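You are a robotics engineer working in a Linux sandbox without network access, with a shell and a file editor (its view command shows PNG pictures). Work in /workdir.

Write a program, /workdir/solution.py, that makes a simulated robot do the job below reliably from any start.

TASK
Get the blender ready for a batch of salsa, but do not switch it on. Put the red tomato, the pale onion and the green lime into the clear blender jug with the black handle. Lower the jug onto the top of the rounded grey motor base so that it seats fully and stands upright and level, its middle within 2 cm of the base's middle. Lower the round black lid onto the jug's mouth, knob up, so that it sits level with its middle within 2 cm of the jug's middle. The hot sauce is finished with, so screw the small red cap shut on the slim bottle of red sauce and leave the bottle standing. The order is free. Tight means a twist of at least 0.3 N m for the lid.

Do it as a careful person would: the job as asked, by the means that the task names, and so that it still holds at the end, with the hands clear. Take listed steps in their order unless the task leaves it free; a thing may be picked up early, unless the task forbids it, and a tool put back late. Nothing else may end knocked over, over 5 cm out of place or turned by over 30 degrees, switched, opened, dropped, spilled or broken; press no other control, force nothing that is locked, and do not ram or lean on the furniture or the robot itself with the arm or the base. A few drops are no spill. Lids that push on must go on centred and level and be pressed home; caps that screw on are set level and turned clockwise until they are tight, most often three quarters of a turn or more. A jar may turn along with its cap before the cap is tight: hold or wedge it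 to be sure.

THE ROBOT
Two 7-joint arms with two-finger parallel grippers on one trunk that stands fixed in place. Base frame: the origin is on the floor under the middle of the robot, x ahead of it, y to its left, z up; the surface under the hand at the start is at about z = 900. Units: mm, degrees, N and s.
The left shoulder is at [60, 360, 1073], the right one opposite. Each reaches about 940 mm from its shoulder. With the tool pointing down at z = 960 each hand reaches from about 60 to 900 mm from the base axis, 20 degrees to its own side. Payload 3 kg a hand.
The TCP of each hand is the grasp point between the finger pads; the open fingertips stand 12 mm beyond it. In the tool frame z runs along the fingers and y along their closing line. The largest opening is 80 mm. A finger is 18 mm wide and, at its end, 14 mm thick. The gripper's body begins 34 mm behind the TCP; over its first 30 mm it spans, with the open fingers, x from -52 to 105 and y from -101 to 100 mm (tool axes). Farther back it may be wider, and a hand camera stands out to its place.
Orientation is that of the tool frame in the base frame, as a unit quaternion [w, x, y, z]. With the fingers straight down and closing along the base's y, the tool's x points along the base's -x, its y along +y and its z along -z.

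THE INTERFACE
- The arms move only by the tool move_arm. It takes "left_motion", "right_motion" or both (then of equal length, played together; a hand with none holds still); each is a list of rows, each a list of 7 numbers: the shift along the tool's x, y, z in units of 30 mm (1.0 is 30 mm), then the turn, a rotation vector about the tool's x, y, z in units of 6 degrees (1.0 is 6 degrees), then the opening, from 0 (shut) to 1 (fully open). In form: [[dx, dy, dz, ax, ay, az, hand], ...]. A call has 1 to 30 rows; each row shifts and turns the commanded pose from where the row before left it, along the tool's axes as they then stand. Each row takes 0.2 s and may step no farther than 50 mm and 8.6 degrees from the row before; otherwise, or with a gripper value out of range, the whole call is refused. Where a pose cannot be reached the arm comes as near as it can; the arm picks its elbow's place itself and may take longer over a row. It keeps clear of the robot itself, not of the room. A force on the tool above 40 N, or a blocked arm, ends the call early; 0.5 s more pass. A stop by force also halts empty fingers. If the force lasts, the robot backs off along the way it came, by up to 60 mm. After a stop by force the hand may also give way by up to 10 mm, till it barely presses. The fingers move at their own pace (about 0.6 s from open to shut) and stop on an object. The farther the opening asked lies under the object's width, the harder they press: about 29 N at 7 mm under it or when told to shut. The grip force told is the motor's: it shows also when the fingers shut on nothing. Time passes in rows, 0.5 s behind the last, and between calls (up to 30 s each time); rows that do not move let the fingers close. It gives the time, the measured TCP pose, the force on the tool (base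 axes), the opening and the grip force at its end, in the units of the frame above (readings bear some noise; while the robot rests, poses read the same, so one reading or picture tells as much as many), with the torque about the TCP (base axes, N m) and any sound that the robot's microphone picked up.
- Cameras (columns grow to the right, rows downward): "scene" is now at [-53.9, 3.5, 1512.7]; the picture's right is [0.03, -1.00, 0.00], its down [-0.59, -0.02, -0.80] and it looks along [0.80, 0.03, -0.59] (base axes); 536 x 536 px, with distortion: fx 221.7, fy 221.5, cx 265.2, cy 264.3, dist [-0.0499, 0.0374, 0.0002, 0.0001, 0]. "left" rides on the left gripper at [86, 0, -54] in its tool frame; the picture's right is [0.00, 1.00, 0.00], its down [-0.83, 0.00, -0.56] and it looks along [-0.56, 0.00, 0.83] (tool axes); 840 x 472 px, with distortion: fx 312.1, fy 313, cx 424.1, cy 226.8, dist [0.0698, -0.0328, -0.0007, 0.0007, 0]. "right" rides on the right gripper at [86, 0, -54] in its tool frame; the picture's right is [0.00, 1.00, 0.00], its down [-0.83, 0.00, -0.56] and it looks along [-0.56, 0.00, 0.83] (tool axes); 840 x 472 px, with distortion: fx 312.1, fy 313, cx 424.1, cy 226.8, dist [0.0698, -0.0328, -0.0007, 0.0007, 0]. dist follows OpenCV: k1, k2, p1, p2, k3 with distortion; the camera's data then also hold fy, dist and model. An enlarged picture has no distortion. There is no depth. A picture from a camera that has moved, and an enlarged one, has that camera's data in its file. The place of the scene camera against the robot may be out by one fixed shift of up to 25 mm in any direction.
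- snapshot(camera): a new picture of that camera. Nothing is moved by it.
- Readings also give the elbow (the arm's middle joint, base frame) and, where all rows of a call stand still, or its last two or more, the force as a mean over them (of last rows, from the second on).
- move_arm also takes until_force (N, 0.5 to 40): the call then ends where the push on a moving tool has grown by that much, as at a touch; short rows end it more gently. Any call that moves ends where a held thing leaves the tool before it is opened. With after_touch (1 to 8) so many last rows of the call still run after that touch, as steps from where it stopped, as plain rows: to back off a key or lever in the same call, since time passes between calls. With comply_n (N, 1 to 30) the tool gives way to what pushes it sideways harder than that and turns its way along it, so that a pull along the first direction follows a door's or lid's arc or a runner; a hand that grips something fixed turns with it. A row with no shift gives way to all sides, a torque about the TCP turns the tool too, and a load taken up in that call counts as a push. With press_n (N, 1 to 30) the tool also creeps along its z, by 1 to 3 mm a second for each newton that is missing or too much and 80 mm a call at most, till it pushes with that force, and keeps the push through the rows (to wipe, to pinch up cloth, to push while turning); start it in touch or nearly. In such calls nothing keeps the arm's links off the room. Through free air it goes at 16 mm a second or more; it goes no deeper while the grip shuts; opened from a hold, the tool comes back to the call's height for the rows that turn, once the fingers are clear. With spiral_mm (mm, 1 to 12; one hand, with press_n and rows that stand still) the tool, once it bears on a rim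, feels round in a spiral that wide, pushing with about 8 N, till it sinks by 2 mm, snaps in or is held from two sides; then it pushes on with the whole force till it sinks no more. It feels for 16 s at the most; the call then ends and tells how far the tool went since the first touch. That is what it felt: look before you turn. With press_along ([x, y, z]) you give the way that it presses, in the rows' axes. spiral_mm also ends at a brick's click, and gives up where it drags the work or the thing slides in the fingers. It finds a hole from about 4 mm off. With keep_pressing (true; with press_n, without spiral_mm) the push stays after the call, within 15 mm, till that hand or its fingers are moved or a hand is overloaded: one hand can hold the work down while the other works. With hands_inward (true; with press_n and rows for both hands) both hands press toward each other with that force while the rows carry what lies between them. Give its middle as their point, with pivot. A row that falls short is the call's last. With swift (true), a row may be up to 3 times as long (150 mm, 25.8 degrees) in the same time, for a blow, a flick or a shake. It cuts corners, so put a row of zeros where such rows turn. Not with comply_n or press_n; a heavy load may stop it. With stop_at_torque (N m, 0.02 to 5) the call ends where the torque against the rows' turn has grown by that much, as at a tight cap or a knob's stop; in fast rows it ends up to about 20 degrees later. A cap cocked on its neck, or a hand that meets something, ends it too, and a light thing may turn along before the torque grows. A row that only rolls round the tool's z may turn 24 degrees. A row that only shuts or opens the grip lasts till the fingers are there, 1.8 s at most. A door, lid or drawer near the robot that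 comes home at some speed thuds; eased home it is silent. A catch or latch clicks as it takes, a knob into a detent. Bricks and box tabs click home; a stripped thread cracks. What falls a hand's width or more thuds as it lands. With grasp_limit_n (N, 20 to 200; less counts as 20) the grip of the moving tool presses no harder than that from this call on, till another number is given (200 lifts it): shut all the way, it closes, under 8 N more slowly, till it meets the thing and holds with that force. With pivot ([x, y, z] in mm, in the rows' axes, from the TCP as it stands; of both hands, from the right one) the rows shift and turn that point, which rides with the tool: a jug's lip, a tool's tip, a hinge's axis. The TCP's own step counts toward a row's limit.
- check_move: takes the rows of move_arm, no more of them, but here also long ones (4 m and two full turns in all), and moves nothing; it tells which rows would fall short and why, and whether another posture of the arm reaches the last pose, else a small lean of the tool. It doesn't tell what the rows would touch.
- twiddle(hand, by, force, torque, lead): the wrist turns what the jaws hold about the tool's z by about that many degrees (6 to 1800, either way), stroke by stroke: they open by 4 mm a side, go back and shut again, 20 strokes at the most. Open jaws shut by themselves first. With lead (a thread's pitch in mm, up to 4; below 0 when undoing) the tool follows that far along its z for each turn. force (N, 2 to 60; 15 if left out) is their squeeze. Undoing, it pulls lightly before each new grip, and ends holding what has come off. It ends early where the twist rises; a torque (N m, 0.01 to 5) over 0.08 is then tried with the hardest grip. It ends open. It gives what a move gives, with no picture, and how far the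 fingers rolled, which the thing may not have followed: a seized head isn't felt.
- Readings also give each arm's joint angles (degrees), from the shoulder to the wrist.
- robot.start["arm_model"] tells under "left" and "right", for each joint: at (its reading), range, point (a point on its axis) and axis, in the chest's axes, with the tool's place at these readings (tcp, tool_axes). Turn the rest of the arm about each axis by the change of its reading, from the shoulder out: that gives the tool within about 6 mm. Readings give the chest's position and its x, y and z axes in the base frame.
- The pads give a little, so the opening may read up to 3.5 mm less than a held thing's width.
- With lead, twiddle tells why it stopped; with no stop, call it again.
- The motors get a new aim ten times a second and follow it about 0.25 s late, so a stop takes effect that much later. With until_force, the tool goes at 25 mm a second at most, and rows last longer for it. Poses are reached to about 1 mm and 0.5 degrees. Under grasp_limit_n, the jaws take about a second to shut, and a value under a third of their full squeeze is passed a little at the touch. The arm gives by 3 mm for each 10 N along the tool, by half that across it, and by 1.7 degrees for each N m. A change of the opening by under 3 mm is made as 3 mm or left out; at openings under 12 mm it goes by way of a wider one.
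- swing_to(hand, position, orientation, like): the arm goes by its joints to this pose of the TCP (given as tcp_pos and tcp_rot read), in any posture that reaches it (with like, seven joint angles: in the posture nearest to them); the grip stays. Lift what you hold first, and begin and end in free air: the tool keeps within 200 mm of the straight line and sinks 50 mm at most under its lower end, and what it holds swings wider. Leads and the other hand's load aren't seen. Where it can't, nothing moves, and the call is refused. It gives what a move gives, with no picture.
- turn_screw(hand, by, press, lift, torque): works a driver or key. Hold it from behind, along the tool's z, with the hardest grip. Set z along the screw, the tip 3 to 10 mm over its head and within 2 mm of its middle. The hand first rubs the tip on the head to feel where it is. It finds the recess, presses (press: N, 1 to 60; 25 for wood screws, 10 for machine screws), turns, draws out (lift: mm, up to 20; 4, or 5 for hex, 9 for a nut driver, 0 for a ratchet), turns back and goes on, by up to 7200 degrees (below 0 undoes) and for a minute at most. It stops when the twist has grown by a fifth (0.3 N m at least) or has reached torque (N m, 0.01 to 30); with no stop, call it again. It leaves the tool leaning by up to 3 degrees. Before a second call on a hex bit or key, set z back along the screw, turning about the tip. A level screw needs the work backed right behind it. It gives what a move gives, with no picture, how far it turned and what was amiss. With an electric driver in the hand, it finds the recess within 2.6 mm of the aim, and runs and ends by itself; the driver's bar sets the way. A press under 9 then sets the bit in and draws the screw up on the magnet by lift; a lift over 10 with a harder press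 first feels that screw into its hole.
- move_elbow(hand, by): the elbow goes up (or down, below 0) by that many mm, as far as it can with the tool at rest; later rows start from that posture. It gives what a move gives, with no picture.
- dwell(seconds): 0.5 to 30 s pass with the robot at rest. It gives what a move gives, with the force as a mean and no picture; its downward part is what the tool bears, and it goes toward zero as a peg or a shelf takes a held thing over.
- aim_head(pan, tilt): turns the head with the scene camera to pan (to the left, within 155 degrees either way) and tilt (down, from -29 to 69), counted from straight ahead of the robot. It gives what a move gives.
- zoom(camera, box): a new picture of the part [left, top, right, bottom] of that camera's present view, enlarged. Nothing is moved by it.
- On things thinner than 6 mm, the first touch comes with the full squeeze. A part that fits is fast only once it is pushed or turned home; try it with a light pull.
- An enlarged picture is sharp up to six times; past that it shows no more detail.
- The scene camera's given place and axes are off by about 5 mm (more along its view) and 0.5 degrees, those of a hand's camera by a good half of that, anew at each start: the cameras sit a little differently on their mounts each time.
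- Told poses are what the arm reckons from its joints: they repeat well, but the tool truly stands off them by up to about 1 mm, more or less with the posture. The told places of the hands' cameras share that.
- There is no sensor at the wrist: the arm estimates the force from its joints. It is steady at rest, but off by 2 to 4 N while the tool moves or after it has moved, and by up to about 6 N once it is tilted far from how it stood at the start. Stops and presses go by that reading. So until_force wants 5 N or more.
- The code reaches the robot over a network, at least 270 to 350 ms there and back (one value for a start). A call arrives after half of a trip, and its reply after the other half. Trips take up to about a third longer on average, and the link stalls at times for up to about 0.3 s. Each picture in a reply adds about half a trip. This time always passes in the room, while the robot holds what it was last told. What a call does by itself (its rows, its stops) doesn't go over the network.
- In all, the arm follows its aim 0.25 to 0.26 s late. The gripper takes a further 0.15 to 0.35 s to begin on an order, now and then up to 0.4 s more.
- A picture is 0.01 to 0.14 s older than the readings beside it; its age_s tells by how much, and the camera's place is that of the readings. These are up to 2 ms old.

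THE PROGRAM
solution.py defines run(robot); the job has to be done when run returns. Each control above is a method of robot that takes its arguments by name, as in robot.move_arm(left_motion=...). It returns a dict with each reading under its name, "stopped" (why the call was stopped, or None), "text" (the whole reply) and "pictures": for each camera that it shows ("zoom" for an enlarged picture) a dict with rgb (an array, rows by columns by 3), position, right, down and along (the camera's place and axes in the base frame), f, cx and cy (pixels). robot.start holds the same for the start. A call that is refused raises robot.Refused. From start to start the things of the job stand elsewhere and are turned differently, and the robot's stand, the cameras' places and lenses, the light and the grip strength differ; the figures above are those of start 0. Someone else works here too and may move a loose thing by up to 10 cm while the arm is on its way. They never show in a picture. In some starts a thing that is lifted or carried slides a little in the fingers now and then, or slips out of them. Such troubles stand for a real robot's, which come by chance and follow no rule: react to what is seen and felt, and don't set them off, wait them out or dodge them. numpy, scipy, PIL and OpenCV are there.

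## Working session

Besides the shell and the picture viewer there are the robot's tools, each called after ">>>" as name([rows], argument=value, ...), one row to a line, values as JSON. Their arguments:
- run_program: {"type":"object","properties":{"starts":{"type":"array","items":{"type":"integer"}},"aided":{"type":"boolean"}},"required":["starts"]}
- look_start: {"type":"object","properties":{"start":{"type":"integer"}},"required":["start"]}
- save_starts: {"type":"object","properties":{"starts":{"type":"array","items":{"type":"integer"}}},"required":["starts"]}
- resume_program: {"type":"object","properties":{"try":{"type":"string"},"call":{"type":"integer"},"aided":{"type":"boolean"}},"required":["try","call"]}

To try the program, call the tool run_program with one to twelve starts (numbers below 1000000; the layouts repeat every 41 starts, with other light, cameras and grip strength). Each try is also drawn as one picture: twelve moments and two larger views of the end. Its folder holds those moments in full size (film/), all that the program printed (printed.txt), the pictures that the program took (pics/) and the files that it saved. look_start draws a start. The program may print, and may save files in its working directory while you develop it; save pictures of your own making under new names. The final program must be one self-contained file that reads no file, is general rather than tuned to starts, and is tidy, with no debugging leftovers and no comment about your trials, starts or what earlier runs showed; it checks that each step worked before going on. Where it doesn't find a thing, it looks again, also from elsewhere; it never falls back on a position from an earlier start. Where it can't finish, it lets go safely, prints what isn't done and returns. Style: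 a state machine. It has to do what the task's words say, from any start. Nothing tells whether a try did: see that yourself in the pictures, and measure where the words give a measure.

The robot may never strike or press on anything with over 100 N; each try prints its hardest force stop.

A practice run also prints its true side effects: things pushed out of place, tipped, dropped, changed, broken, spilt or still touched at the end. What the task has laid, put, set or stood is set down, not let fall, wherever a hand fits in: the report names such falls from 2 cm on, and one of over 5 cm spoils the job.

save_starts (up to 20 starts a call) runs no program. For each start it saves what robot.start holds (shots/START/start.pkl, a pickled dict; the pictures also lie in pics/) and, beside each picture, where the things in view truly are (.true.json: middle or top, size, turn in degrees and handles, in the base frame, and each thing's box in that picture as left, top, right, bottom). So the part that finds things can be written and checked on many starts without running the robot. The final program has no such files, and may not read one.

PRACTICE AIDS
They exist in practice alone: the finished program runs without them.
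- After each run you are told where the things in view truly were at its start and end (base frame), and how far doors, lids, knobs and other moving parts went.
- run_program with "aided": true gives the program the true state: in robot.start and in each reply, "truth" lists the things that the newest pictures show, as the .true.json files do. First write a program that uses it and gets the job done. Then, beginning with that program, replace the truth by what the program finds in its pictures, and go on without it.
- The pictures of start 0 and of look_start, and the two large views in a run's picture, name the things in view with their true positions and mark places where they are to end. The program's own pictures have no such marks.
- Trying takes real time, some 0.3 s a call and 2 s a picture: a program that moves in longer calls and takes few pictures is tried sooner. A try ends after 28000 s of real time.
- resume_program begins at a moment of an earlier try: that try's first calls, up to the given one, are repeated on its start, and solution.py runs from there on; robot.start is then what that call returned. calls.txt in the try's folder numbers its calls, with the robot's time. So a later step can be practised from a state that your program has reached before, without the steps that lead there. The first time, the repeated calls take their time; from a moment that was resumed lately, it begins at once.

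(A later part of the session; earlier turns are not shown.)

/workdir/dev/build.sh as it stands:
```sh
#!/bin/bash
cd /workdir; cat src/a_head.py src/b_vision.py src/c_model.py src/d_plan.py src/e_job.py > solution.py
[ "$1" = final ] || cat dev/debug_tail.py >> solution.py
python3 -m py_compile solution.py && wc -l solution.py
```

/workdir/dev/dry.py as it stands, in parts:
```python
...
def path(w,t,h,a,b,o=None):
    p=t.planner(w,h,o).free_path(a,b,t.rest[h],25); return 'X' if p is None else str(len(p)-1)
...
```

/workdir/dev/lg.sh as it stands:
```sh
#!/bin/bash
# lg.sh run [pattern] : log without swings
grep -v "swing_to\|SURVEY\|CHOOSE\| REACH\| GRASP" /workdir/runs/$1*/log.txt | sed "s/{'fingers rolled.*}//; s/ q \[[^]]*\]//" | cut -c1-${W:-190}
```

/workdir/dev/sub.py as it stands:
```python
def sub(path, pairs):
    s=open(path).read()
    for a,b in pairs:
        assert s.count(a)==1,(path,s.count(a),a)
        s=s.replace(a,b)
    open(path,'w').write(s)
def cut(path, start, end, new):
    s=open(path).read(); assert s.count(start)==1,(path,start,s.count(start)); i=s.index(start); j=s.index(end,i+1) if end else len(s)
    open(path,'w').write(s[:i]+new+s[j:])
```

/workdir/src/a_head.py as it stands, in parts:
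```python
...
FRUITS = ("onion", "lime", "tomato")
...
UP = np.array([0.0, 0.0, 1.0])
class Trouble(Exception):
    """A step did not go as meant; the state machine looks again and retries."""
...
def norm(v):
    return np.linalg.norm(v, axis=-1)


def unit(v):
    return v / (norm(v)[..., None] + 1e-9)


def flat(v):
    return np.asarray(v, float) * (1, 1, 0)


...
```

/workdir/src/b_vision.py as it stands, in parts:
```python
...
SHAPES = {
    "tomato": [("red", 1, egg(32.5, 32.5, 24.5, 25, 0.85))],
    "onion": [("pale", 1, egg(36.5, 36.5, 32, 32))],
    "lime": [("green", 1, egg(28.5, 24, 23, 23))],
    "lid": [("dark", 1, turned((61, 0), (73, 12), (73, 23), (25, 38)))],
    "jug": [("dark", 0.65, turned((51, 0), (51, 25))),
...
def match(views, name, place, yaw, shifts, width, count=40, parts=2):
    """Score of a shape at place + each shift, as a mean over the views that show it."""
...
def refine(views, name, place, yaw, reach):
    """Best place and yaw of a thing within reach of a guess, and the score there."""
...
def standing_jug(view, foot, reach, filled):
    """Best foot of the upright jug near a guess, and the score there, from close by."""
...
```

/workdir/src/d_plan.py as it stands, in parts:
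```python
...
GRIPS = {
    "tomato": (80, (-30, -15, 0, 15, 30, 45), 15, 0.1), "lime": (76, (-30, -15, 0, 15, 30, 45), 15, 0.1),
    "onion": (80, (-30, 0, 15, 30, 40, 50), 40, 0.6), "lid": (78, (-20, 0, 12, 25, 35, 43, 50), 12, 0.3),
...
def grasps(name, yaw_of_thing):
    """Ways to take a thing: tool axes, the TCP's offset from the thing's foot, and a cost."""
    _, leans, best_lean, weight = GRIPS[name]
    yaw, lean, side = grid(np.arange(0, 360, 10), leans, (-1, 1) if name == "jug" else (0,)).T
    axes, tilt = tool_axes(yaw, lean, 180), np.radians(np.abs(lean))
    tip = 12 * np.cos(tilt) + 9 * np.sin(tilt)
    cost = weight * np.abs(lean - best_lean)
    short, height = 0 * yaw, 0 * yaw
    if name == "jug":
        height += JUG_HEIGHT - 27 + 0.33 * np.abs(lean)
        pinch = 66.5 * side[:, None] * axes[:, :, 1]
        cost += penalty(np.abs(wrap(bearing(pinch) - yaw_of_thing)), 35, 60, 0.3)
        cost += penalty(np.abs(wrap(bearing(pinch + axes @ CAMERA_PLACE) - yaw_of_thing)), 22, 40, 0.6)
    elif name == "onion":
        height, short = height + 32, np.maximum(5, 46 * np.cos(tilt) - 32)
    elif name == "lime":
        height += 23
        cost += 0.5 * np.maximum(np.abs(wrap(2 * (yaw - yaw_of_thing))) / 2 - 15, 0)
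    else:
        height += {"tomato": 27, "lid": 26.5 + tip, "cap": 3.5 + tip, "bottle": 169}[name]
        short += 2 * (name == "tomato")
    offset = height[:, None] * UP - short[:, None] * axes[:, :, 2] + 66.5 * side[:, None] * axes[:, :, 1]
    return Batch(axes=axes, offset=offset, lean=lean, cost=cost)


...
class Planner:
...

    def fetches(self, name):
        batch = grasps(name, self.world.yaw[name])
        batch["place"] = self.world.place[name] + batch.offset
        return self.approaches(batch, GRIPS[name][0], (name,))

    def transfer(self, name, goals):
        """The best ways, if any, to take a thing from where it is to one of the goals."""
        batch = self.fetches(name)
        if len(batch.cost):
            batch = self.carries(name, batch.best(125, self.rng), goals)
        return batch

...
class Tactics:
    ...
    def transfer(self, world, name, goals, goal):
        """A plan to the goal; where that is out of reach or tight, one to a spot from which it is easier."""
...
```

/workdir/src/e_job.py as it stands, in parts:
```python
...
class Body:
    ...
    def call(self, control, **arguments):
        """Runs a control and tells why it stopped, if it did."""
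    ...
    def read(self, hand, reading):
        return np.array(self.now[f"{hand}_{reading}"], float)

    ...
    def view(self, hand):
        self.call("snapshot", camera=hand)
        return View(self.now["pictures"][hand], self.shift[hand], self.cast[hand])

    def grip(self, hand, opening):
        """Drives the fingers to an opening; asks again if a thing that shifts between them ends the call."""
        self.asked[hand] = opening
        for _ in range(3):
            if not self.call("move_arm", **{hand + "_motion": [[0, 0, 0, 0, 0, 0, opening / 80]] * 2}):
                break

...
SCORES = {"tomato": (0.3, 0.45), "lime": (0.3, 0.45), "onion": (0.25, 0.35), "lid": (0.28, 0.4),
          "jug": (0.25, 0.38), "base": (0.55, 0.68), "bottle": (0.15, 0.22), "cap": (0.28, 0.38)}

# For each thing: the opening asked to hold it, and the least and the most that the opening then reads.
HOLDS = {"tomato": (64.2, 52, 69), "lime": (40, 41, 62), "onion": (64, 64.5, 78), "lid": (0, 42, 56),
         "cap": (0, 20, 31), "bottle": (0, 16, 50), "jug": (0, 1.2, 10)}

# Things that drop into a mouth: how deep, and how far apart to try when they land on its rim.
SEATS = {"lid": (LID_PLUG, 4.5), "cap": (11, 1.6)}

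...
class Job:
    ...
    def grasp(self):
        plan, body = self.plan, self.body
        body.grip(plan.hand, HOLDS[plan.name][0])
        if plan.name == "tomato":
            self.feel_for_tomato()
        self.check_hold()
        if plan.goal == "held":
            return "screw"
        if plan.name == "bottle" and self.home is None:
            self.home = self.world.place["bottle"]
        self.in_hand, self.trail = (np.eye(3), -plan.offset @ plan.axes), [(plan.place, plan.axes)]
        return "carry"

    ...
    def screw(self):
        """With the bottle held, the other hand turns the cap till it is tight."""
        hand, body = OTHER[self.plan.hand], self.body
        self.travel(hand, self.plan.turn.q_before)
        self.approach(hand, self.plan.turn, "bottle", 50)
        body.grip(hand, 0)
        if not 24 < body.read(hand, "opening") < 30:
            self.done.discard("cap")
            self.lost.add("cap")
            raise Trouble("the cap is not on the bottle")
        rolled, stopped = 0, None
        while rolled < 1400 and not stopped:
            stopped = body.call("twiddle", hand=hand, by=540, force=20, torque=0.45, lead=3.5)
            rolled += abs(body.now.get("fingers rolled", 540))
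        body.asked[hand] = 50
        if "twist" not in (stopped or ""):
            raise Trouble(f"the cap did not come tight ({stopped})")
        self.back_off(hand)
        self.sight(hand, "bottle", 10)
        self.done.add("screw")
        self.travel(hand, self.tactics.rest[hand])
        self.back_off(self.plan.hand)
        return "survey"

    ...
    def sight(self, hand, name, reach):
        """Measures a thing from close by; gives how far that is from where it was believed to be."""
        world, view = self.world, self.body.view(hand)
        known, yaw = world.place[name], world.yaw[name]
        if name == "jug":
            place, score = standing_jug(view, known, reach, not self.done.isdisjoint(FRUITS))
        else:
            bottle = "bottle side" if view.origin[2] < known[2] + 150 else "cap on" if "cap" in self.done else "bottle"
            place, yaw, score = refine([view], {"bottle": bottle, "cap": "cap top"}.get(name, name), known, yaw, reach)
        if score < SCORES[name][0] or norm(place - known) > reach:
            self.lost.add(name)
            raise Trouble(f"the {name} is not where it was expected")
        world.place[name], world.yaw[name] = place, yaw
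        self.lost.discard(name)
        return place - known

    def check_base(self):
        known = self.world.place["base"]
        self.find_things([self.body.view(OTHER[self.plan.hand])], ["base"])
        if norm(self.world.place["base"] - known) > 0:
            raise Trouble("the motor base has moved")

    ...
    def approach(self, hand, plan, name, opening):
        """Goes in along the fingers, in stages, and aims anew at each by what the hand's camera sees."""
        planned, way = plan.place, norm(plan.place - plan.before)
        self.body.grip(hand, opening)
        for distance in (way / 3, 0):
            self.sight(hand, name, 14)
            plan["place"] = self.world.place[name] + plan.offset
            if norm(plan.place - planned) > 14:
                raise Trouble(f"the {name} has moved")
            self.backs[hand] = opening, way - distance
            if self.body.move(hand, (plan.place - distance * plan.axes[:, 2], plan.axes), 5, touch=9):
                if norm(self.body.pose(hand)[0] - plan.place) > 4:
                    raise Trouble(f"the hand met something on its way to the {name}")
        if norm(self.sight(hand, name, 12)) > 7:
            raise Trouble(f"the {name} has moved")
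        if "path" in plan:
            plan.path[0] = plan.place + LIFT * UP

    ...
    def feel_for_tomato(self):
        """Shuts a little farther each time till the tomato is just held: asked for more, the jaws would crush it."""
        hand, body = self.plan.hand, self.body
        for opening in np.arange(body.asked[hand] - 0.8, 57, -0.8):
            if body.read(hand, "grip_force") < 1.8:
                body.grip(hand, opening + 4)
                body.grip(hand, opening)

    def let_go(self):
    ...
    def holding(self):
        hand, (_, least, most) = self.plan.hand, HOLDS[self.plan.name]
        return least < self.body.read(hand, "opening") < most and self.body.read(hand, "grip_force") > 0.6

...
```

View /workdir/v/a.png

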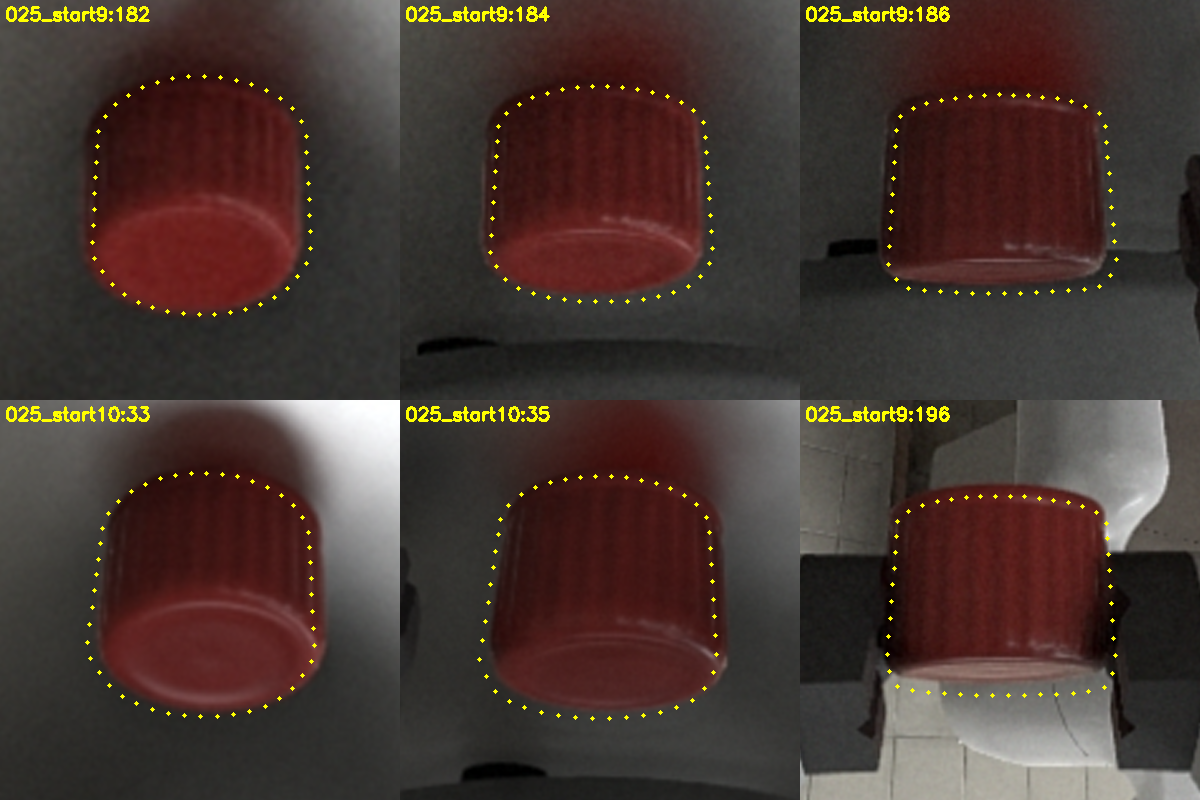

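```bash
cd /workdir; cat > /tmp/e.py <<'EOF'
import sys; sys.path.insert(0,'dev')
from sub import *
sub('src/e_job.py',[
('''    def grip(self, hand, opening):
        """Drives the fingers to an opening; asks again if a thing that shifts between them ends the call."""
        self.asked[hand] = opening
        for _ in range(3):
            if not self.call("move_arm", **{hand + "_motion": [[0, 0, 0, 0, 0, 0, opening / 80]] * 2}):
''','''    def grip(self, hand, opening, **options):
        """Drives the fingers to an opening; asks again if a thing that shifts between them ends the call."""
        self.asked[hand] = opening
        for _ in range(3):
            if not self.call("move_arm", **{hand + "_motion": [[0, 0, 0, 0, 0, 0, opening / 80]] * 2}, **options):
'''),
('"base": (0.55, 0.68)','"base": (0.55, 0.78)'),
('''# For each thing: the opening asked to hold it, and the least and the most that the opening then reads.
HOLDS = {"tomato": (64.2, 52, 69), "lime": (40, 41, 62), "onion": (64, 64.5, 78), "lid": (0, 42, 56),
         "cap": (0, 20, 31), "bottle": (0, 16, 50), "jug": (0, 1.2, 10)}
''','''# For each thing: the opening asked and the force limit to hold it, and the least and the most that the opening then reads.
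HOLDS = {"tomato": (63.6, 200, 52, 69), "lime": (40, 20, 41, 62), "onion": (64, 28, 64.5, 78), "lid": (0, 200, 42, 56),
         "cap": (0, 200, 20, 31), "bottle": (0, 200, 16, 50), "jug": (0, 200, 1.2, 10)}
'''),
('"cap": (11, 1.6)','"cap": (11, 2.1)'),
('''        body.grip(plan.hand, HOLDS[plan.name][0])
''','''        body.grip(plan.hand, HOLDS[plan.name][0], grasp_limit_n=HOLDS[plan.name][1])
'''),
('''        body.grip(hand, 0)
        if not 24''','''        body.grip(hand, 0, grasp_limit_n=200)
        if not 24'''),
('''        if name == "jug":
            place, score = standing_jug(view, known, reach, not self.done.isdisjoint(FRUITS))
        else:
            bottle = "bottle side" if view.origin[2] < known[2] + 150 else "cap on" if "cap" in self.done else "bottle"
            place, yaw, score = refine([view], {"bottle": bottle, "cap": "cap top"}.get(name, name), known, yaw, reach)
        if score < SCORES[name][0] or norm(place - known) > reach:
            self.lost.add(name)
            raise Trouble(f"the {name} is not where it was expected")
        world.place[name], world.yaw[name] = place, yaw
        self.lost.discard(name)
        return place - known
''','''        bottle = "bottle side" if view.origin[2] < known[2] + 150 else "cap on" if "cap" in self.done else "bottle"
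        shape = {"bottle": bottle, "cap": "cap top"}.get(name, name)
        if name == "jug":
            place, score = standing_jug(view, known, reach, not self.done.isdisjoint(FRUITS))
        else:
            place, yaw, score = refine([view], shape, known, yaw, reach)
        if score < SCORES[name][0] or norm(place - known) > reach:
            self.lost.add(name)
            raise Trouble(f"the {name} is not where it was expected")
        ray = unit(known + SHAPES[shape][-1][2].mean(0)[2] * UP - view.origin)
        doubt, away = max(1 - (ray[2] / 0.55) ** 2, 0), unit(flat(ray))
        world.place[name], world.yaw[name] = place - doubt * ((place - known) @ away) * away, yaw
        self.lost.discard(name)
'''),
('''"""Measures a thing from close by; gives how far that is from where it was believed to be."""''',
 '''"""Measures a thing from close by. The flatter the line of sight, the less it tells of the thing's distance."""'''),
('''        if norm(self.sight(hand, name, 12)) > 7:
            raise Trouble(f"the {name} has moved")
''','''        self.sight(hand, name, 10)
'''),
('''        for opening in np.arange(body.asked[hand] - 0.8, 57, -0.8):
            if body.read(hand, "grip_force") < 1.8:
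                body.grip(hand, opening + 4)
                body.grip(hand, opening)
''','''        while body.asked[hand] > 56:
            first = body.read(hand, "grip_force")
            body.grip(hand, body.asked[hand])
            force = (first + body.read(hand, "grip_force")) / 2
            if 2.4 < force < 7:
                return
            opening = body.asked[hand] - (1 if force < 1.2 else 0.6)
            body.grip(hand, opening + 5)
            body.grip(hand, opening)
'''),
('''hand, (_, least, most) = self.plan.hand, HOLDS[self.plan.name]''','''hand, (least, most) = self.plan.hand, HOLDS[self.plan.name][2:]'''),
])
sub('src/d_plan.py',[
('"tomato": (80, (-30, -15, 0, 15, 30, 45), 15, 0.1)','"tomato": (80, (-30, -15, 0, 15, 30, 45), 0, 0.3)'),
('{"tomato": 27, "lid"','{"tomato": 21, "lid"'),
])
EOF
python3 /tmp/e.py; dev/build.sh; python3 - <<'EOF'
import re
s=open('/workdir/src/d_plan.py').read()
print(s[s.index('    def fetches'):s.index('    def transfer(self, name')])
EOF
```

```text
1647 solution.py
    def fetches(self, name):
        batch = grasps(name, self.world.yaw[name])
        batch["place"] = self.world.place[name] + batch.offset
        return self.approaches(batch, GRIPS[name][0], (name,))
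```

>>> run_program(starts=[7,10,11,12,13,14,15,16], aided=true)

```text
start 7: the program ran to its end; ended at 528 s after 249 calls; force stops 0; side effects: none; picture: runs/038_start7/film.png
truly, at the start (base frame, mm): tomato middle [403.0, -207.0, 925.0], turned 93.0 degrees; blender jug middle [649.0, 238.0, 1003.0], turned -90.0 degrees; onion middle [466.0, 58.0, 939.0], turned 14.0 degrees; lime middle [479.0, -180.0, 923.0], turned -79.0 degrees; blender middle [644.0, -57.0, 975.0], turned 28.0 degrees; blender lid middle [457.0, 264.0, 919.0], turned 75.0 degrees; hot sauce bottle middle [807.0, -170.0, 991.0], turned -125.0 degrees; blender drive middle [644.0, -57.0, 1046.0], turned to 0.0 degrees (shut 0.0, open 180.0); microwave time dial middle [433.0, 412.0, 1057.0], turned to 0.0 degrees (shut 0.0, open 330.0); blender speed dial middle [688.0, -139.0, 985.0], turned to 0.0 degrees (shut 0.0, open 120.0)
truly, at the end (base frame, mm): tomato middle [638.0, -88.0, 1163.0], turned -40.0 degrees; blender jug middle [624.0, -73.0, 1153.0], turned -145.0 degrees; onion middle [624.0, -53.0, 1119.0], turned -152.0 degrees; lime middle [679.0, -65.0, 1133.0], turned 84.0 degrees; blender middle [644.0, -57.0, 975.0], turned 28.0 degrees; blender lid middle [644.0, -58.0, 1262.0], turned 77.0 degrees; hot sauce bottle middle [805.0, -171.0, 991.0], turned -111.0 degrees; microwave time dial middle [433.0, 412.0, 1057.0], turned to 0.0 degrees (shut 0.0, open 330.0)
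truly, parts that move: blender drive turns from 0 (shut) to 180 (open) degrees: 0 at the start, 0 to 0 on the way, 0 at the end; microwave time dial turns from 0 (shut) to 330 (open) degrees: 0 at the start, 0 to 0 on the way, 0 at the end; blender speed dial turns from 0 (shut) to 120 (open) degrees: 0 at the start, 0 to 0 on the way, 0 at the end; microwave start button slides from 0 (shut) to 2 (open) mm: -0 at the start, -0 to -0 on the way, -0 at the end; microwave stop button slides from 0 (shut) to 2 (open) mm: -0 at the start, -0 to -0 on the way, -0 at the end; microwave door turns from 0 (shut) to 100 (open) degrees: 0 at the start, 0 to 0 on the way, 0 at the end; microwave turntable turns from 0 (shut) to 90 (open) degrees: 0 at the start, 0 to 0 on the way, 0 at the end; right steel cupboard sliding door slides from 0 (shut) to 440 (open) mm: 0 at the start, 0 to 0 on the way, 0 at the end
carry: the lid is not in the hand
The blender is ready and the sauce is shut.

start 10: the program ran to its end; ended at 507 s after 249 calls; force stops 0; side effects: none; picture: runs/038_start10/film.png
truly, at the start (base frame, mm): tomato middle [496.0, -238.0, 925.0], turned 163.0 degrees; blender jug middle [692.0, 118.0, 1003.0], turned -90.0 degrees; onion middle [490.0, -20.0, 939.0], turned -90.0 degrees; lime middle [505.0, -149.0, 923.0], turned 162.0 degrees; blender middle [670.0, -140.0, 975.0], turned -90.0 degrees; blender lid middle [531.0, 158.0, 919.0], turned 178.0 degrees; hot sauce bottle middle [693.0, -303.0, 991.0], turned 163.0 degrees; blender drive middle [670.0, -140.0, 1046.0], turned to -0.0 degrees (shut 0.0, open 180.0); blender speed dial middle [577.0, -140.0, 985.0], turned to 0.0 degrees (shut 0.0, open 120.0); microwave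 time dial middle [483.0, 312.0, 1057.0], turned to 0.0 degrees (shut 0.0, open 330.0)
truly, at the end (base frame, mm): tomato middle [638.0, -130.0, 1156.0], turned -117.0 degrees; blender jug middle [646.0, -150.0, 1153.0], turned -160.0 degrees; onion middle [683.0, -128.0, 1120.0], turned 151.0 degrees; lime middle [658.0, -175.0, 1135.0], turned -9.0 degrees; blender middle [670.0, -140.0, 975.0], turned -90.0 degrees; blender lid middle [670.0, -142.0, 1262.0], turned 168.0 degrees; hot sauce bottle middle [694.0, -304.0, 991.0], turned 165.0 degrees; microwave time dial middle [483.0, 312.0, 1057.0], turned to 0.0 degrees (shut 0.0, open 330.0)
truly, parts that move: blender drive turns from 0 (shut) to 180 (open) degrees: -0 at the start, -0 to -0 on the way, 0 at the end; blender speed dial turns from 0 (shut) to 120 (open) degrees: 0 at the start, 0 to 0 on the way, 0 at the end; microwave time dial turns from 0 (shut) to 330 (open) degrees: 0 at the start, 0 to 0 on the way, 0 at the end; microwave start button slides from 0 (shut) to 2 (open) mm: -0 at the start, -0 to -0 on the way, -0 at the end; microwave stop button slides from 0 (shut) to 2 (open) mm: -0 at the start, -0 to -0 on the way, -0 at the end; microwave door turns from 0 (shut) to 100 (open) degrees: 0 at the start, 0 to 0 on the way, 0 at the end; microwave turntable turns from 0 (shut) to 90 (open) degrees: 0 at the start, 0 to 0 on the way, 0 at the end; right steel cupboard sliding door slides from 0 (shut) to 440 (open) mm: 0 at the start, 0 to 0 on the way, 0 at the end
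reach: the lime is not where it was expected
The blender is ready and the sauce is shut.

start 11: the program ran to its end; ended at 413 s after 189 calls; force stops 0; side effects: none; picture: runs/038_start11/film.png
truly, at the start (base frame, mm): tomato middle [567.0, -238.0, 925.0], turned -74.0 degrees; blender jug middle [755.0, 136.0, 1003.0], turned -90.0 degrees; onion middle [476.0, 27.0, 939.0], turned -7.0 degrees; lime middle [442.0, -118.0, 923.0], turned -64.0 degrees; blender middle [781.0, -70.0, 975.0], turned -180.0 degrees; blender lid middle [482.0, 215.0, 919.0], turned 1.0 degrees; hot sauce bottle middle [631.0, -119.0, 991.0], turned -57.0 degrees; microwave time dial middle [433.0, 362.0, 1057.0], turned to 0.0 degrees (shut 0.0, open 330.0); blender drive middle [781.0, -70.0, 1046.0], turned to -0.0 degrees (shut 0.0, open 180.0); microwave start button middle [442.0, 340.0, 949.0], slid to -0.0 (shut 0.0, open 2.0); microwave stop button middle [442.0, 384.0, 949.0], slid to -0.0 (shut 0.0, open 2.0)
truly, at the end (base frame, mm): tomato middle [803.0, -90.0, 1163.0], turned 78.0 degrees; blender jug middle [783.0, -97.0, 1153.0], turned -87.0 degrees; onion middle [797.0, -60.0, 1119.0], turned 171.0 degrees; lime middle [749.0, -91.0, 1143.0], turned 80.0 degrees; blender middle [781.0, -70.0, 975.0], turned -180.0 degrees; blender lid middle [780.0, -72.0, 1262.0], turned -14.0 degrees; hot sauce bottle middle [631.0, -121.0, 991.0], turned -55.0 degrees; microwave time dial middle [433.0, 362.0, 1057.0], turned to 0.0 degrees (shut 0.0, open 330.0)
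truly, parts that move: microwave time dial turns from 0 (shut) to 330 (open) degrees: 0 at the start, 0 to 0 on the way, 0 at the end; blender drive turns from 0 (shut) to 180 (open) degrees: -0 at the start, -0 to -0 on the way, -0 at the end; microwave start button slides from 0 (shut) to 2 (open) mm: -0 at the start, -0 to -0 on the way, -0 at the end; microwave stop button slides from 0 (shut) to 2 (open) mm: -0 at the start, -0 to -0 on the way, -0 at the end; blender speed dial turns from 0 (shut) to 120 (open) degrees: 0 at the start, 0 to 0 on the way, 0 at the end; microwave turntable turns from 0 (shut) to 90 (open) degrees: 0 at the start, 0 to 0 on the way, 0 at the end; right steel cupboard sliding door slides from 0 (shut) to 440 (open) mm: 0 at the start, 0 to 0 on the way, 0 at the end; microwave door turns from 0 (shut) to 100 (open) degrees: 0 at the start, 0 to 0 on the way, 0 at the end
The blender is ready and the sauce is shut.

start 12: the program ran to its end; ended at 427 s after 206 calls; force stops 0; side effects: none; picture: runs/038_start12/film.png
truly, at the start (base frame, mm): tomato middle [397.0, -169.0, 925.0], turned 168.0 degrees; blender jug middle [854.0, 121.0, 1003.0], turned -90.0 degrees; onion middle [398.0, 99.0, 939.0], turned 3.0 degrees; lime middle [402.0, -74.0, 923.0], turned -93.0 degrees; blender middle [587.0, -67.0, 975.0], turned 3.0 degrees; blender lid middle [471.0, 272.0, 919.0], turned -86.0 degrees; hot sauce bottle middle [564.0, -215.0, 991.0], turned 99.0 degrees; microwave time dial middle [433.0, 412.0, 1057.0], turned to 0.0 degrees (shut 0.0, open 330.0); blender drive middle [587.0, -67.0, 1046.0], turned to -0.4 degrees (shut 0.0, open 180.0); blender speed dial middle [592.0, -159.0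, 985.0], turned to 0.0 degrees (shut 0.0, open 120.0)
truly, at the end (base frame, mm): tomato middle [579.0, -96.0, 1164.0], turned -1.0 degrees; blender jug middle [561.0, -67.0, 1153.0], turned 180.0 degrees; onion middle [604.0, -67.0, 1120.0], turned -132.0 degrees; lime middle [550.0, -56.0, 1132.0], turned 67.0 degrees; blender middle [587.0, -67.0, 975.0], turned 3.0 degrees; blender lid middle [584.0, -67.0, 1262.0], turned -100.0 degrees; hot sauce bottle middle [565.0, -214.0, 991.0], turned 100.0 degrees; microwave time dial middle [433.0, 412.0, 1057.0], turned to 0.0 degrees (shut 0.0, open 330.0); lid middle [565.0, -214.0, 1078.0], turned 2.0 degrees
truly, parts that move: microwave time dial turns from 0 (shut) to 330 (open) degrees: 0 at the start, 0 to 0 on the way, 0 at the end; blender drive turns from 0 (shut) to 180 (open) degrees: -0.4 at the start, -0.4 to -0.4 on the way, -0.4 at the end; blender speed dial turns from 0 (shut) to 120 (open) degrees: 0 at the start, 0 to 0 on the way, 0 at the end; left wall cupboard door turns from 0 (shut) to 108 (open) degrees: 0 at the start, 0 to 0 on the way, 0 at the end; right wall cupboard door turns from 0 (shut) to 108 (open) degrees: 0 at the start, 0 to 0 on the way, 0 at the end; microwave start button slides from 0 (shut) to 2 (open) mm: -0 at the start, -0 to -0 on the way, -0 at the end; microwave stop button slides from 0 (shut) to 2 (open) mm: -0 at the start, -0 to -0 on the way, -0 at the end; right steel cupboard sliding door slides from 0 (shut) to 440 (open) mm: 0 at the start, 0 to 0 on the way, 0 at the end
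The blender is ready and the sauce is shut.

start 13: the program ran to its end; ended at 598 s after 312 calls; force stops 0; side effects: none; picture: runs/038_start13/film.png
truly, at the start (base frame, mm): tomato middle [536.0, -237.0, 925.0], turned -177.0 degrees; blender jug middle [912.0, 37.0, 1003.0], turned -90.0 degrees; onion middle [511.0, -12.0, 939.0], turned 64.0 degrees; lime middle [471.0, -126.0, 923.0], turned 30.0 degrees; blender middle [701.0, -59.0, 975.0], turned 128.0 degrees; blender lid middle [568.0, 226.0, 919.0], turned 64.0 degrees; hot sauce bottle middle [635.0, -234.0, 991.0], turned 66.0 degrees; blender drive middle [701.0, -59.0, 1046.0], turned to 0.5 degrees (shut 0.0, open 180.0); microwave time dial middle [483.0, 361.0, 1057.0], turned to 0.0 degrees (shut 0.0, open 330.0)
truly, at the end (base frame, mm): tomato middle [723.0, -44.0, 1164.0], turned -25.0 degrees; blender jug middle [678.0, -72.0, 1153.0], turned -150.0 degrees; onion middle [687.0, -45.0, 1119.0], turned 168.0 degrees; lime middle [726.0, -85.0, 1129.0], turned -144.0 degrees; blender middle [701.0, -59.0, 975.0], turned 128.0 degrees; blender lid middle [701.0, -58.0, 1262.0], turned 64.0 degrees; hot sauce bottle middle [634.0, -233.0, 991.0], turned 28.0 degrees; microwave time dial middle [483.0, 361.0, 1057.0], turned to 0.0 degrees (shut 0.0, open 330.0)
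truly, parts that move: blender drive turns from 0 (shut) to 180 (open) degrees: 0.5 at the start, 0.5 to 0.5 on the way, 0.5 at the end; microwave time dial turns from 0 (shut) to 330 (open) degrees: 0 at the start, 0 to 0 on the way, 0 at the end; microwave start button slides from 0 (shut) to 2 (open) mm: -0 at the start, -0 to -0 on the way, -0 at the end; microwave stop button slides from 0 (shut) to 2 (open) mm: -0 at the start, -0 to -0 on the way, -0 at the end; blender speed dial turns from 0 (shut) to 120 (open) degrees: 0 at the start, 0 to 0 on the way, 0 at the end; right steel cupboard sliding door slides from 0 (shut) to 440 (open) mm: 0 at the start, 0 to 0 on the way, 0 at the end; microwave door turns from 0 (shut) to 100 (open) degrees: 0 at the start, 0 to 0 on the way, 0 at the end; microwave turntable turns from 0 (shut) to 90 (open) degrees: 0 at the start, 0 to 0 on the way, 0 at the end
seat: the cap did not find its seat
The blender is ready and the sauce is shut.

start 14: the program ran to its end; ended at 422 s after 193 calls; force stops 0; side effects: none; picture: runs/038_start14/film.png
truly, at the start (base frame, mm): tomato middle [421.0, -267.0, 925.0], turned 40.0 degrees; blender jug middle [821.0, 118.0, 1003.0], turned -90.0 degrees; onion middle [591.0, 93.0, 939.0], turned 108.0 degrees; lime middle [409.0, 3.0, 923.0], turned 83.0 degrees; blender middle [592.0, -89.0, 975.0], turned -26.0 degrees; blender lid middle [425.0, 214.0, 919.0], turned -94.0 degrees; hot sauce bottle middle [640.0, -278.0, 991.0], turned -79.0 degrees; microwave time dial middle [433.0, 361.0, 1057.0], turned to 0.0 degrees (shut 0.0, open 330.0); blender drive middle [592.0, -89.0, 1046.0], turned to -0.0 degrees (shut 0.0, open 180.0);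 blender speed dial middle [551.0, -172.0, 985.0], turned to 0.0 degrees (shut 0.0, open 120.0)
truly, at the end (base frame, mm): tomato middle [593.0, -92.0, 1177.0], turned -101.0 degrees; blender jug middle [575.0, -107.0, 1153.0], turned -136.0 degrees; onion middle [613.0, -83.0, 1119.0], turned -46.0 degrees; lime middle [558.0, -103.0, 1134.0], turned -50.0 degrees; blender middle [592.0, -89.0, 975.0], turned -26.0 degrees; blender lid middle [591.0, -88.0, 1262.0], turned -89.0 degrees; hot sauce bottle middle [641.0, -279.0, 991.0], turned -78.0 degrees; microwave time dial middle [433.0, 361.0, 1057.0], turned to 0.0 degrees (shut 0.0, open 330.0)
truly, parts that move: microwave time dial turns from 0 (shut) to 330 (open) degrees: 0 at the start, 0 to 0 on the way, 0 at the end; blender drive turns from 0 (shut) to 180 (open) degrees: -0 at the start, -0 to -0 on the way, 0 at the end; blender speed dial turns from 0 (shut) to 120 (open) degrees: 0 at the start, 0 to 0 on the way, 0 at the end; microwave start button slides from 0 (shut) to 2 (open) mm: -0 at the start, -0 to -0 on the way, -0 at the end; microwave stop button slides from 0 (shut) to 2 (open) mm: -0 at the start, -0 to -0 on the way, -0 at the end; right steel cupboard sliding door slides from 0 (shut) to 440 (open) mm: 0 at the start, 0 to 0 on the way, 0 at the end; microwave door turns from 0 (shut) to 100 (open) degrees: 0 at the start, 0 to 0 on the way, 0 at the end; microwave turntable turns from 0 (shut) to 90 (open) degrees: 0 at the start, 0 to 0 on the way, 0 at the end
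The blender is ready and the sauce is shut.

start 15: the program ran to its end; ended at 415 s after 197 calls; force stops 0; side effects: none; picture: runs/038_start15/film.png
truly, at the start (base frame, mm): tomato middle [397.0, -219.0, 925.0], turned -73.0 degrees; blender jug middle [658.0, 138.0, 1003.0], turned -90.0 degrees; onion middle [458.0, -38.0, 939.0], turned -5.0 degrees; lime middle [485.0, -164.0, 923.0], turned -94.0 degrees; blender middle [701.0, -106.0, 975.0], turned 29.0 degrees; blender lid middle [468.0, 111.0, 919.0], turned -6.0 degrees; hot sauce bottle middle [547.0, -291.0, 991.0], turned 11.0 degrees; microwave time dial middle [433.0, 312.0, 1057.0], turned to 0.0 degrees (shut 0.0, open 330.0); microwave start button middle [442.0, 290.0, 949.0], slid to -0.0 (shut 0.0, open 2.0); microwave stop button middle [442.0, 334.0, 949.0], slid to -0.0 (shut 0.0, open 2.0)
truly, at the end (base frame, mm): tomato middle [730.0, -106.0, 1160.0], turned 86.0 degrees; blender jug middle [674.0, -111.0, 1153.0], turned -165.0 degrees; onion middle [693.0, -85.0, 1119.0], turned 122.0 degrees; lime middle [692.0, -141.0, 1133.0], turned 1.0 degrees; blender middle [701.0, -106.0, 975.0], turned 29.0 degrees; blender lid middle [699.0, -104.0, 1262.0], turned -45.0 degrees; hot sauce bottle middle [547.0, -290.0, 991.0], turned 11.0 degrees; microwave time dial middle [433.0, 312.0, 1057.0], turned to 0.0 degrees (shut 0.0, open 330.0); lid middle [547.0, -290.0, 1078.0], turned -4.0 degrees; microwave door middle [458.0, 556.0, 1051.0], turned to 0.0 degrees (shut 0.0, open 100.0)
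truly, parts that move: microwave time dial turns from 0 (shut) to 330 (open) degrees: 0 at the start, 0 to 0 on the way, 0 at the end; microwave start button slides from 0 (shut) to 2 (open) mm: -0 at the start, -0 to -0 on the way, -0 at the end; microwave stop button slides from 0 (shut) to 2 (open) mm: -0 at the start, -0 to -0 on the way, -0 at the end; microwave door turns from 0 (shut) to 100 (open) degrees: 0 at the start, 0 to 0 on the way, 0 at the end; blender drive turns from 0 (shut) to 180 (open) degrees: -0 at the start, -0 to -0 on the way, 0 at the end; blender speed dial turns from 0 (shut) to 120 (open) degrees: 0 at the start, 0 to 0 on the way, 0 at the end; microwave turntable turns from 0 (shut) to 90 (open) degrees: 0 at the start, 0 to 0 on the way, 0 at the end; right steel cupboard sliding door slides from 0 (shut) to 440 (open) mm: 0 at the start, 0 to 0 on the way, 0 at the end
reach: the bottle is not where it was expected
The blender is ready and the sauce is shut.

start 16: the program ran to its end; ended at 439 s after 193 calls; force stops 0; side effects: none; picture: runs/038_start16/film.png
truly, at the start (base frame, mm): tomato middle [575.0, -165.0, 925.0], turned 119.0 degrees; blender jug middle [769.0, 138.0, 1003.0], turned -90.0 degrees; onion middle [589.0, 45.0, 939.0], turned -99.0 degrees; lime middle [575.0, -51.0, 923.0], turned -1.0 degrees; blender middle [733.0, -131.0, 975.0], turned -178.0 degrees; blender lid middle [423.0, 167.0, 919.0], turned -2.0 degrees; hot sauce bottle middle [465.0, -247.0, 991.0], turned -113.0 degrees; microwave time dial middle [433.0, 362.0, 1057.0], turned to 0.0 degrees (shut 0.0, open 330.0); microwave start button middle [442.0, 340.0, 949.0], slid to -0.0 (shut 0.0, open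 2.0); microwave stop button middle [442.0, 384.0, 949.0], slid to -0.0 (shut 0.0, open 2.0)
truly, at the end (base frame, mm): tomato middle [761.0, -144.0, 1168.0], turned -163.0 degrees; blender jug middle [712.0, -145.0, 1153.0], turned -156.0 degrees; onion middle [748.0, -117.0, 1118.0], turned -4.0 degrees; lime middle [728.0, -173.0, 1133.0], turned 161.0 degrees; blender middle [733.0, -131.0, 975.0], turned -178.0 degrees; blender lid middle [735.0, -135.0, 1262.0], turned -16.0 degrees; hot sauce bottle middle [464.0, -246.0, 991.0], turned -111.0 degrees; lid middle [464.0, -246.0, 1078.0], turned 24.0 degrees; microwave time dial middle [433.0, 362.0, 1057.0], turned to 0.0 degrees (shut 0.0, open 330.0)
truly, parts that move: microwave time dial turns from 0 (shut) to 330 (open) degrees: 0 at the start, 0 to 0 on the way, 0 at the end; microwave start button slides from 0 (shut) to 2 (open) mm: -0 at the start, -0 to -0 on the way, -0 at the end; microwave stop button slides from 0 (shut) to 2 (open) mm: -0 at the start, -0 to -0 on the way, -0 at the end; blender drive turns from 0 (shut) to 180 (open) degrees: -0 at the start, -0 to -0 on the way, -0 at the end; blender speed dial turns from 0 (shut) to 120 (open) degrees: 0 at the start, 0 to 0 on the way, 0 at the end; microwave turntable turns from 0 (shut) to 90 (open) degrees: 0 at the start, 0 to 0 on the way, 0 at the end; right steel cupboard sliding door slides from 0 (shut) to 440 (open) mm: 0 at the start, 0 to 0 on the way, 0 at the end; right wall cupboard door turns from 0 (shut) to 108 (open) degrees: 0 at the start, 0 to 0 on the way, 0 at the end
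The blender is ready and the sauce is shut.
```

```bash
cd /workdir; cat > dev/fr.sh <<'EOF'
#!/bin/bash
for d in /workdir/runs/$1_start*; do echo -n "${d##*_start}: "; awk '/PLAN .* (tomato|lime|onion) ->/{p=1} /PLAN/&&!/(tomato|lime|onion) ->/{p=0} p' $d/log.txt | awk '/PLAN/{printf " [%s %s]", $5,$12} /GRASP/{g=1} /CARRY/{g=0} /TROUBLE/{printf " TROUBLE"} g&&/move_arm/{match($0,/op [0-9.]+ gf [-0-9.]+/); split(substr($0,RSTART,RLENGTH),a," "); if(a[4]>0.3)printf " %s/%s", a[2],a[4]} END{print ""}'; done
EOF
cat > dev/cp.sh <<'EOF'
#!/bin/bash
for d in /workdir/runs/$1_start*; do echo -n "${d##*_start}: "; sed 's/at \[[^]]*\]//; s/moved \[[^]]*\]//' $d/log.txt | awk '/PLAN .* cap ->/{p=1; printf "[lean %s]",$12; n=0} /PLAN/&&!/cap ->/{p=0} p&&/SEE slide/{match($0,/err \[[^]]*\]/); e=substr($0,RSTART+4,RLENGTH-4)} p&&/SEE neck/{match($0,/err \[[^]]*\]/); printf " held %s neck %s %s",e,$5,substr($0,RSTART+4,RLENGTH-4)} p&&/SEAT/{s=1} p&&s&&/move_arm/{n++} p&&/RELEASE|RECOVER/{if(s)printf " pokes %d ",(n+1)/3; s=0} END{print ""}'; done
EOF
chmod +x dev/fr.sh dev/cp.sh; dev/fr.sh 038; dev/cp.sh 038; W=150 dev/lg.sh 038_start13 | awk '/PLAN .* cap ->/{p=1} p' | grep -m1 -A28 "SEE neck" | cut -c1-110
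```

```text
10:  [onion 40.0] 72.2/22.5 [lime -30.0] TROUBLE [lime 45.0] 45.9/17.7 [tomato 0.0] 64.4/2.1 64.4/1.5 63.6/2.3 63.6/3.1
11:  [onion 40.0] 71.9/25.1 [lime 0.0] 44.5/14.6 [tomato 0.0] 62.1/2.9 62.1/3.1
12:  [onion 30.0] 71.0/31.0 [lime 30.0] 50.9/16.1 [tomato 0.0] 63.4/3.1 63.4/3.1 63.4/2.8
13:  [onion 40.0] 71.4/27.2 [lime -15.0] 45.1/17.8 [tomato 0.0] 63.0/2.7 63.0/3.4 63.0/3.1
14:  [onion 40.0] 71.4/26.0 [lime 15.0] 45.1/20.1 [tomato -15.0] 63.0/4.3 63.0/4.4
15:  [onion 30.0] 71.2/23.8 [lime 0.0] 44.2/17.0 [tomato 15.0] 63.2/3.4 63.2/2.8
16:  [onion 30.0] 71.6/21.6 [lime -30.0] 45.4/17.1 [tomato -15.0] 61.9/2.2 61.9/2.6
7:  [onion 15.0] 69.9/23.9 [lime 0.0] 48.8/18.3 [tomato 0.0] 62.2/3.3 62.2/2.9
10: [lean -12.0] held [-0.6 -0.9  1.4] neck 0.48 [-0.3 -1.1  0. ] pokes 1 
11: [lean 0.0] held [-0.2  0.4 -0.3] neck 0.57 [ 0.5 -0.2  0. ] pokes 1 
12: [lean -12.0] held [ 1.1 -0.6 -0.3] neck 0.41 [0.4 0.9 0. ] pokes 3 
13: [lean 0.0] held [-0.3  0.1 -0.4] neck 0.61 [ 0.3 -0.4  0. ] pokes 19 [lean -12.0] held [-0.4 -0.3 -1.5] neck 0.60 [1.  0.2 0. ] pokes 1 
14: [lean -25.0] held [ 1.3 -0.1 -1.3] neck 0.46 [ 1.2 -0.5  0. ] pokes 1 
15: [lean 12.0] held [ 0.6  0.3 -0. ] neck 0.33 [-0.2  1.2  0. ] pokes 1 
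16: [lean -25.0] held [-0.2  2.2 -0.1] neck 0.61 [-0.2  2.7  0. ] pokes 1 
7: [lean -25.0] held [ 0.4 -0.3 -0.7] neck 0.62 [-1.   0.9  0. ] pokes 1 
165  342.7   SEE neck 0.61 at [ 503.3 -227.4  900. ] moved [-1.3 -0.7  0. ] err [ 0.3 -0.4  0. ] tilt 0
166  345.2     move_arm right [ 503.  -227.3 1104.3] op 26.7 gf 34.9 F [-1.4 -0.1  1.3]    
167  347.1     move_arm right [ 503.8 -227.3 1098. ] op 26.7 gf 34.7 F [-1.3 -0.3  0.9]  stopped in row 5 (rig
168  348.1     move_arm right [ 502.4 -227.2 1103.4] op 26.7 gf 35.1 F [-1.  -0.6  0.1]    
169  349.3     move_arm right [ 502.7 -229.4 1103.4] op 26.7 gf 35.2 F [-1.  -0.9  0.2]    
170  351.1     move_arm right [ 503.  -229.  1098.2] op 26.7 gf 35.0 F [-0.4 -0.9  1.5]  stopped in row 5 (rig
171  352.1     move_arm right [ 501.8 -229.9 1103.1] op 26.7 gf 34.8 F [-0.3 -0.1  0.9]    
172  353.1     move_arm right [ 503.8 -229.1 1104.3] op 26.7 gf 35.1 F [-0.6  0.2  0.7]    
173  354.8     move_arm right [ 505.1 -229.  1098.3] op 26.7 gf 35.3 F [ 0.7 -1.6  2. ]  stopped in row 5 (rig
174  355.9     move_arm right [ 503.5 -230.1 1103.5] op 26.7 gf 35.0 F [-0.6 -0.3  0.9]    
175  356.9     move_arm right [ 505.8 -227.1 1103.5] op 26.7 gf 34.8 F [ 0.3 -0.5  1.9]    
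176  358.7     move_arm right [ 505.9 -227.  1098.2] op 26.7 gf 34.8 F [0.9 0.3 2. ]  stopped in row 5 (right 
177  359.8     move_arm right [ 504.8 -227.8 1103.5] op 26.7 gf 35.1 F [1.  0.5 0. ]    
178  360.8     move_arm right [ 504.8 -225.9 1103.5] op 26.7 gf 34.4 F [-0.1 -0.2  0.9]    
179  362.7     move_arm right [ 505.  -225.7 1098.3] op 26.7 gf 34.9 F [-0.1 -0.7  0.1]  stopped in row 5 (rig
180  363.8     move_arm right [ 504.2 -225.6 1102.9] op 26.7 gf 35.4 F [-1.   0.2 -0.1]    
181  364.9     move_arm right [ 502.1 -225.6 1103.9] op 26.7 gf 35.2 F [-0.9  0.5  0.5]    
182  366.7     move_arm right [ 501.9 -225.5 1098. ] op 26.7 gf 35.3 F [ 0.6 -1.   2.4]  stopped in row 5 (rig
183  367.8     move_arm right [ 502.  -225.6 1103.5] op 26.7 gf 35.2 F [-0.3 -1.7  0.6]    
184  368.8     move_arm right [ 501.9 -227.3 1103.5] op 26.7 gf 34.9 F [ 0.2 -1.3  0.9]    
185  370.6     move_arm right [ 501.9 -227.  1098.2] op 26.7 gf 35.1 F [-0.2  1.3  1.6]  stopped in row 5 (rig
186  371.7     move_arm right [ 500.6 -227.8 1103.6] op 26.7 gf 35.2 F [-0.3  0.3  1. ]    
187  372.7     move_arm right [ 500.3 -228.9 1103.4] op 26.7 gf 34.9 F [0.3 0.1 0.7]    
188  374.6     move_arm right [ 500.7 -229.  1098.4] op 26.7 gf 35.3 F [-1.   0.2  1.9]  stopped in row 5 (rig
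189  375.6     move_arm right [ 499.5 -229.7 1103.5] op 26.7 gf 34.9 F [ 0.2 -0.8 -0.1]    
190  376.6     move_arm right [ 502.9 -231.1 1103.5] op 26.7 gf 34.4 F [-0.3 -1.2  0.5]    
191  378.4     move_arm right [ 503.4 -230.8 1098.1] op 26.7 gf 34.8 F [-0.9  0.   0.9]  stopped in row 4 (rig
192  379.4     move_arm right [ 503.3 -230.9 1103.6] op 26.7 gf 34.6 F [-1.9 -1.8  1.8]    
193  380.5     move_arm right [ 506.5 -230.  1103.4] op 26.7 gf 35.2 F [-1.2 -1.1  1.4]    
```

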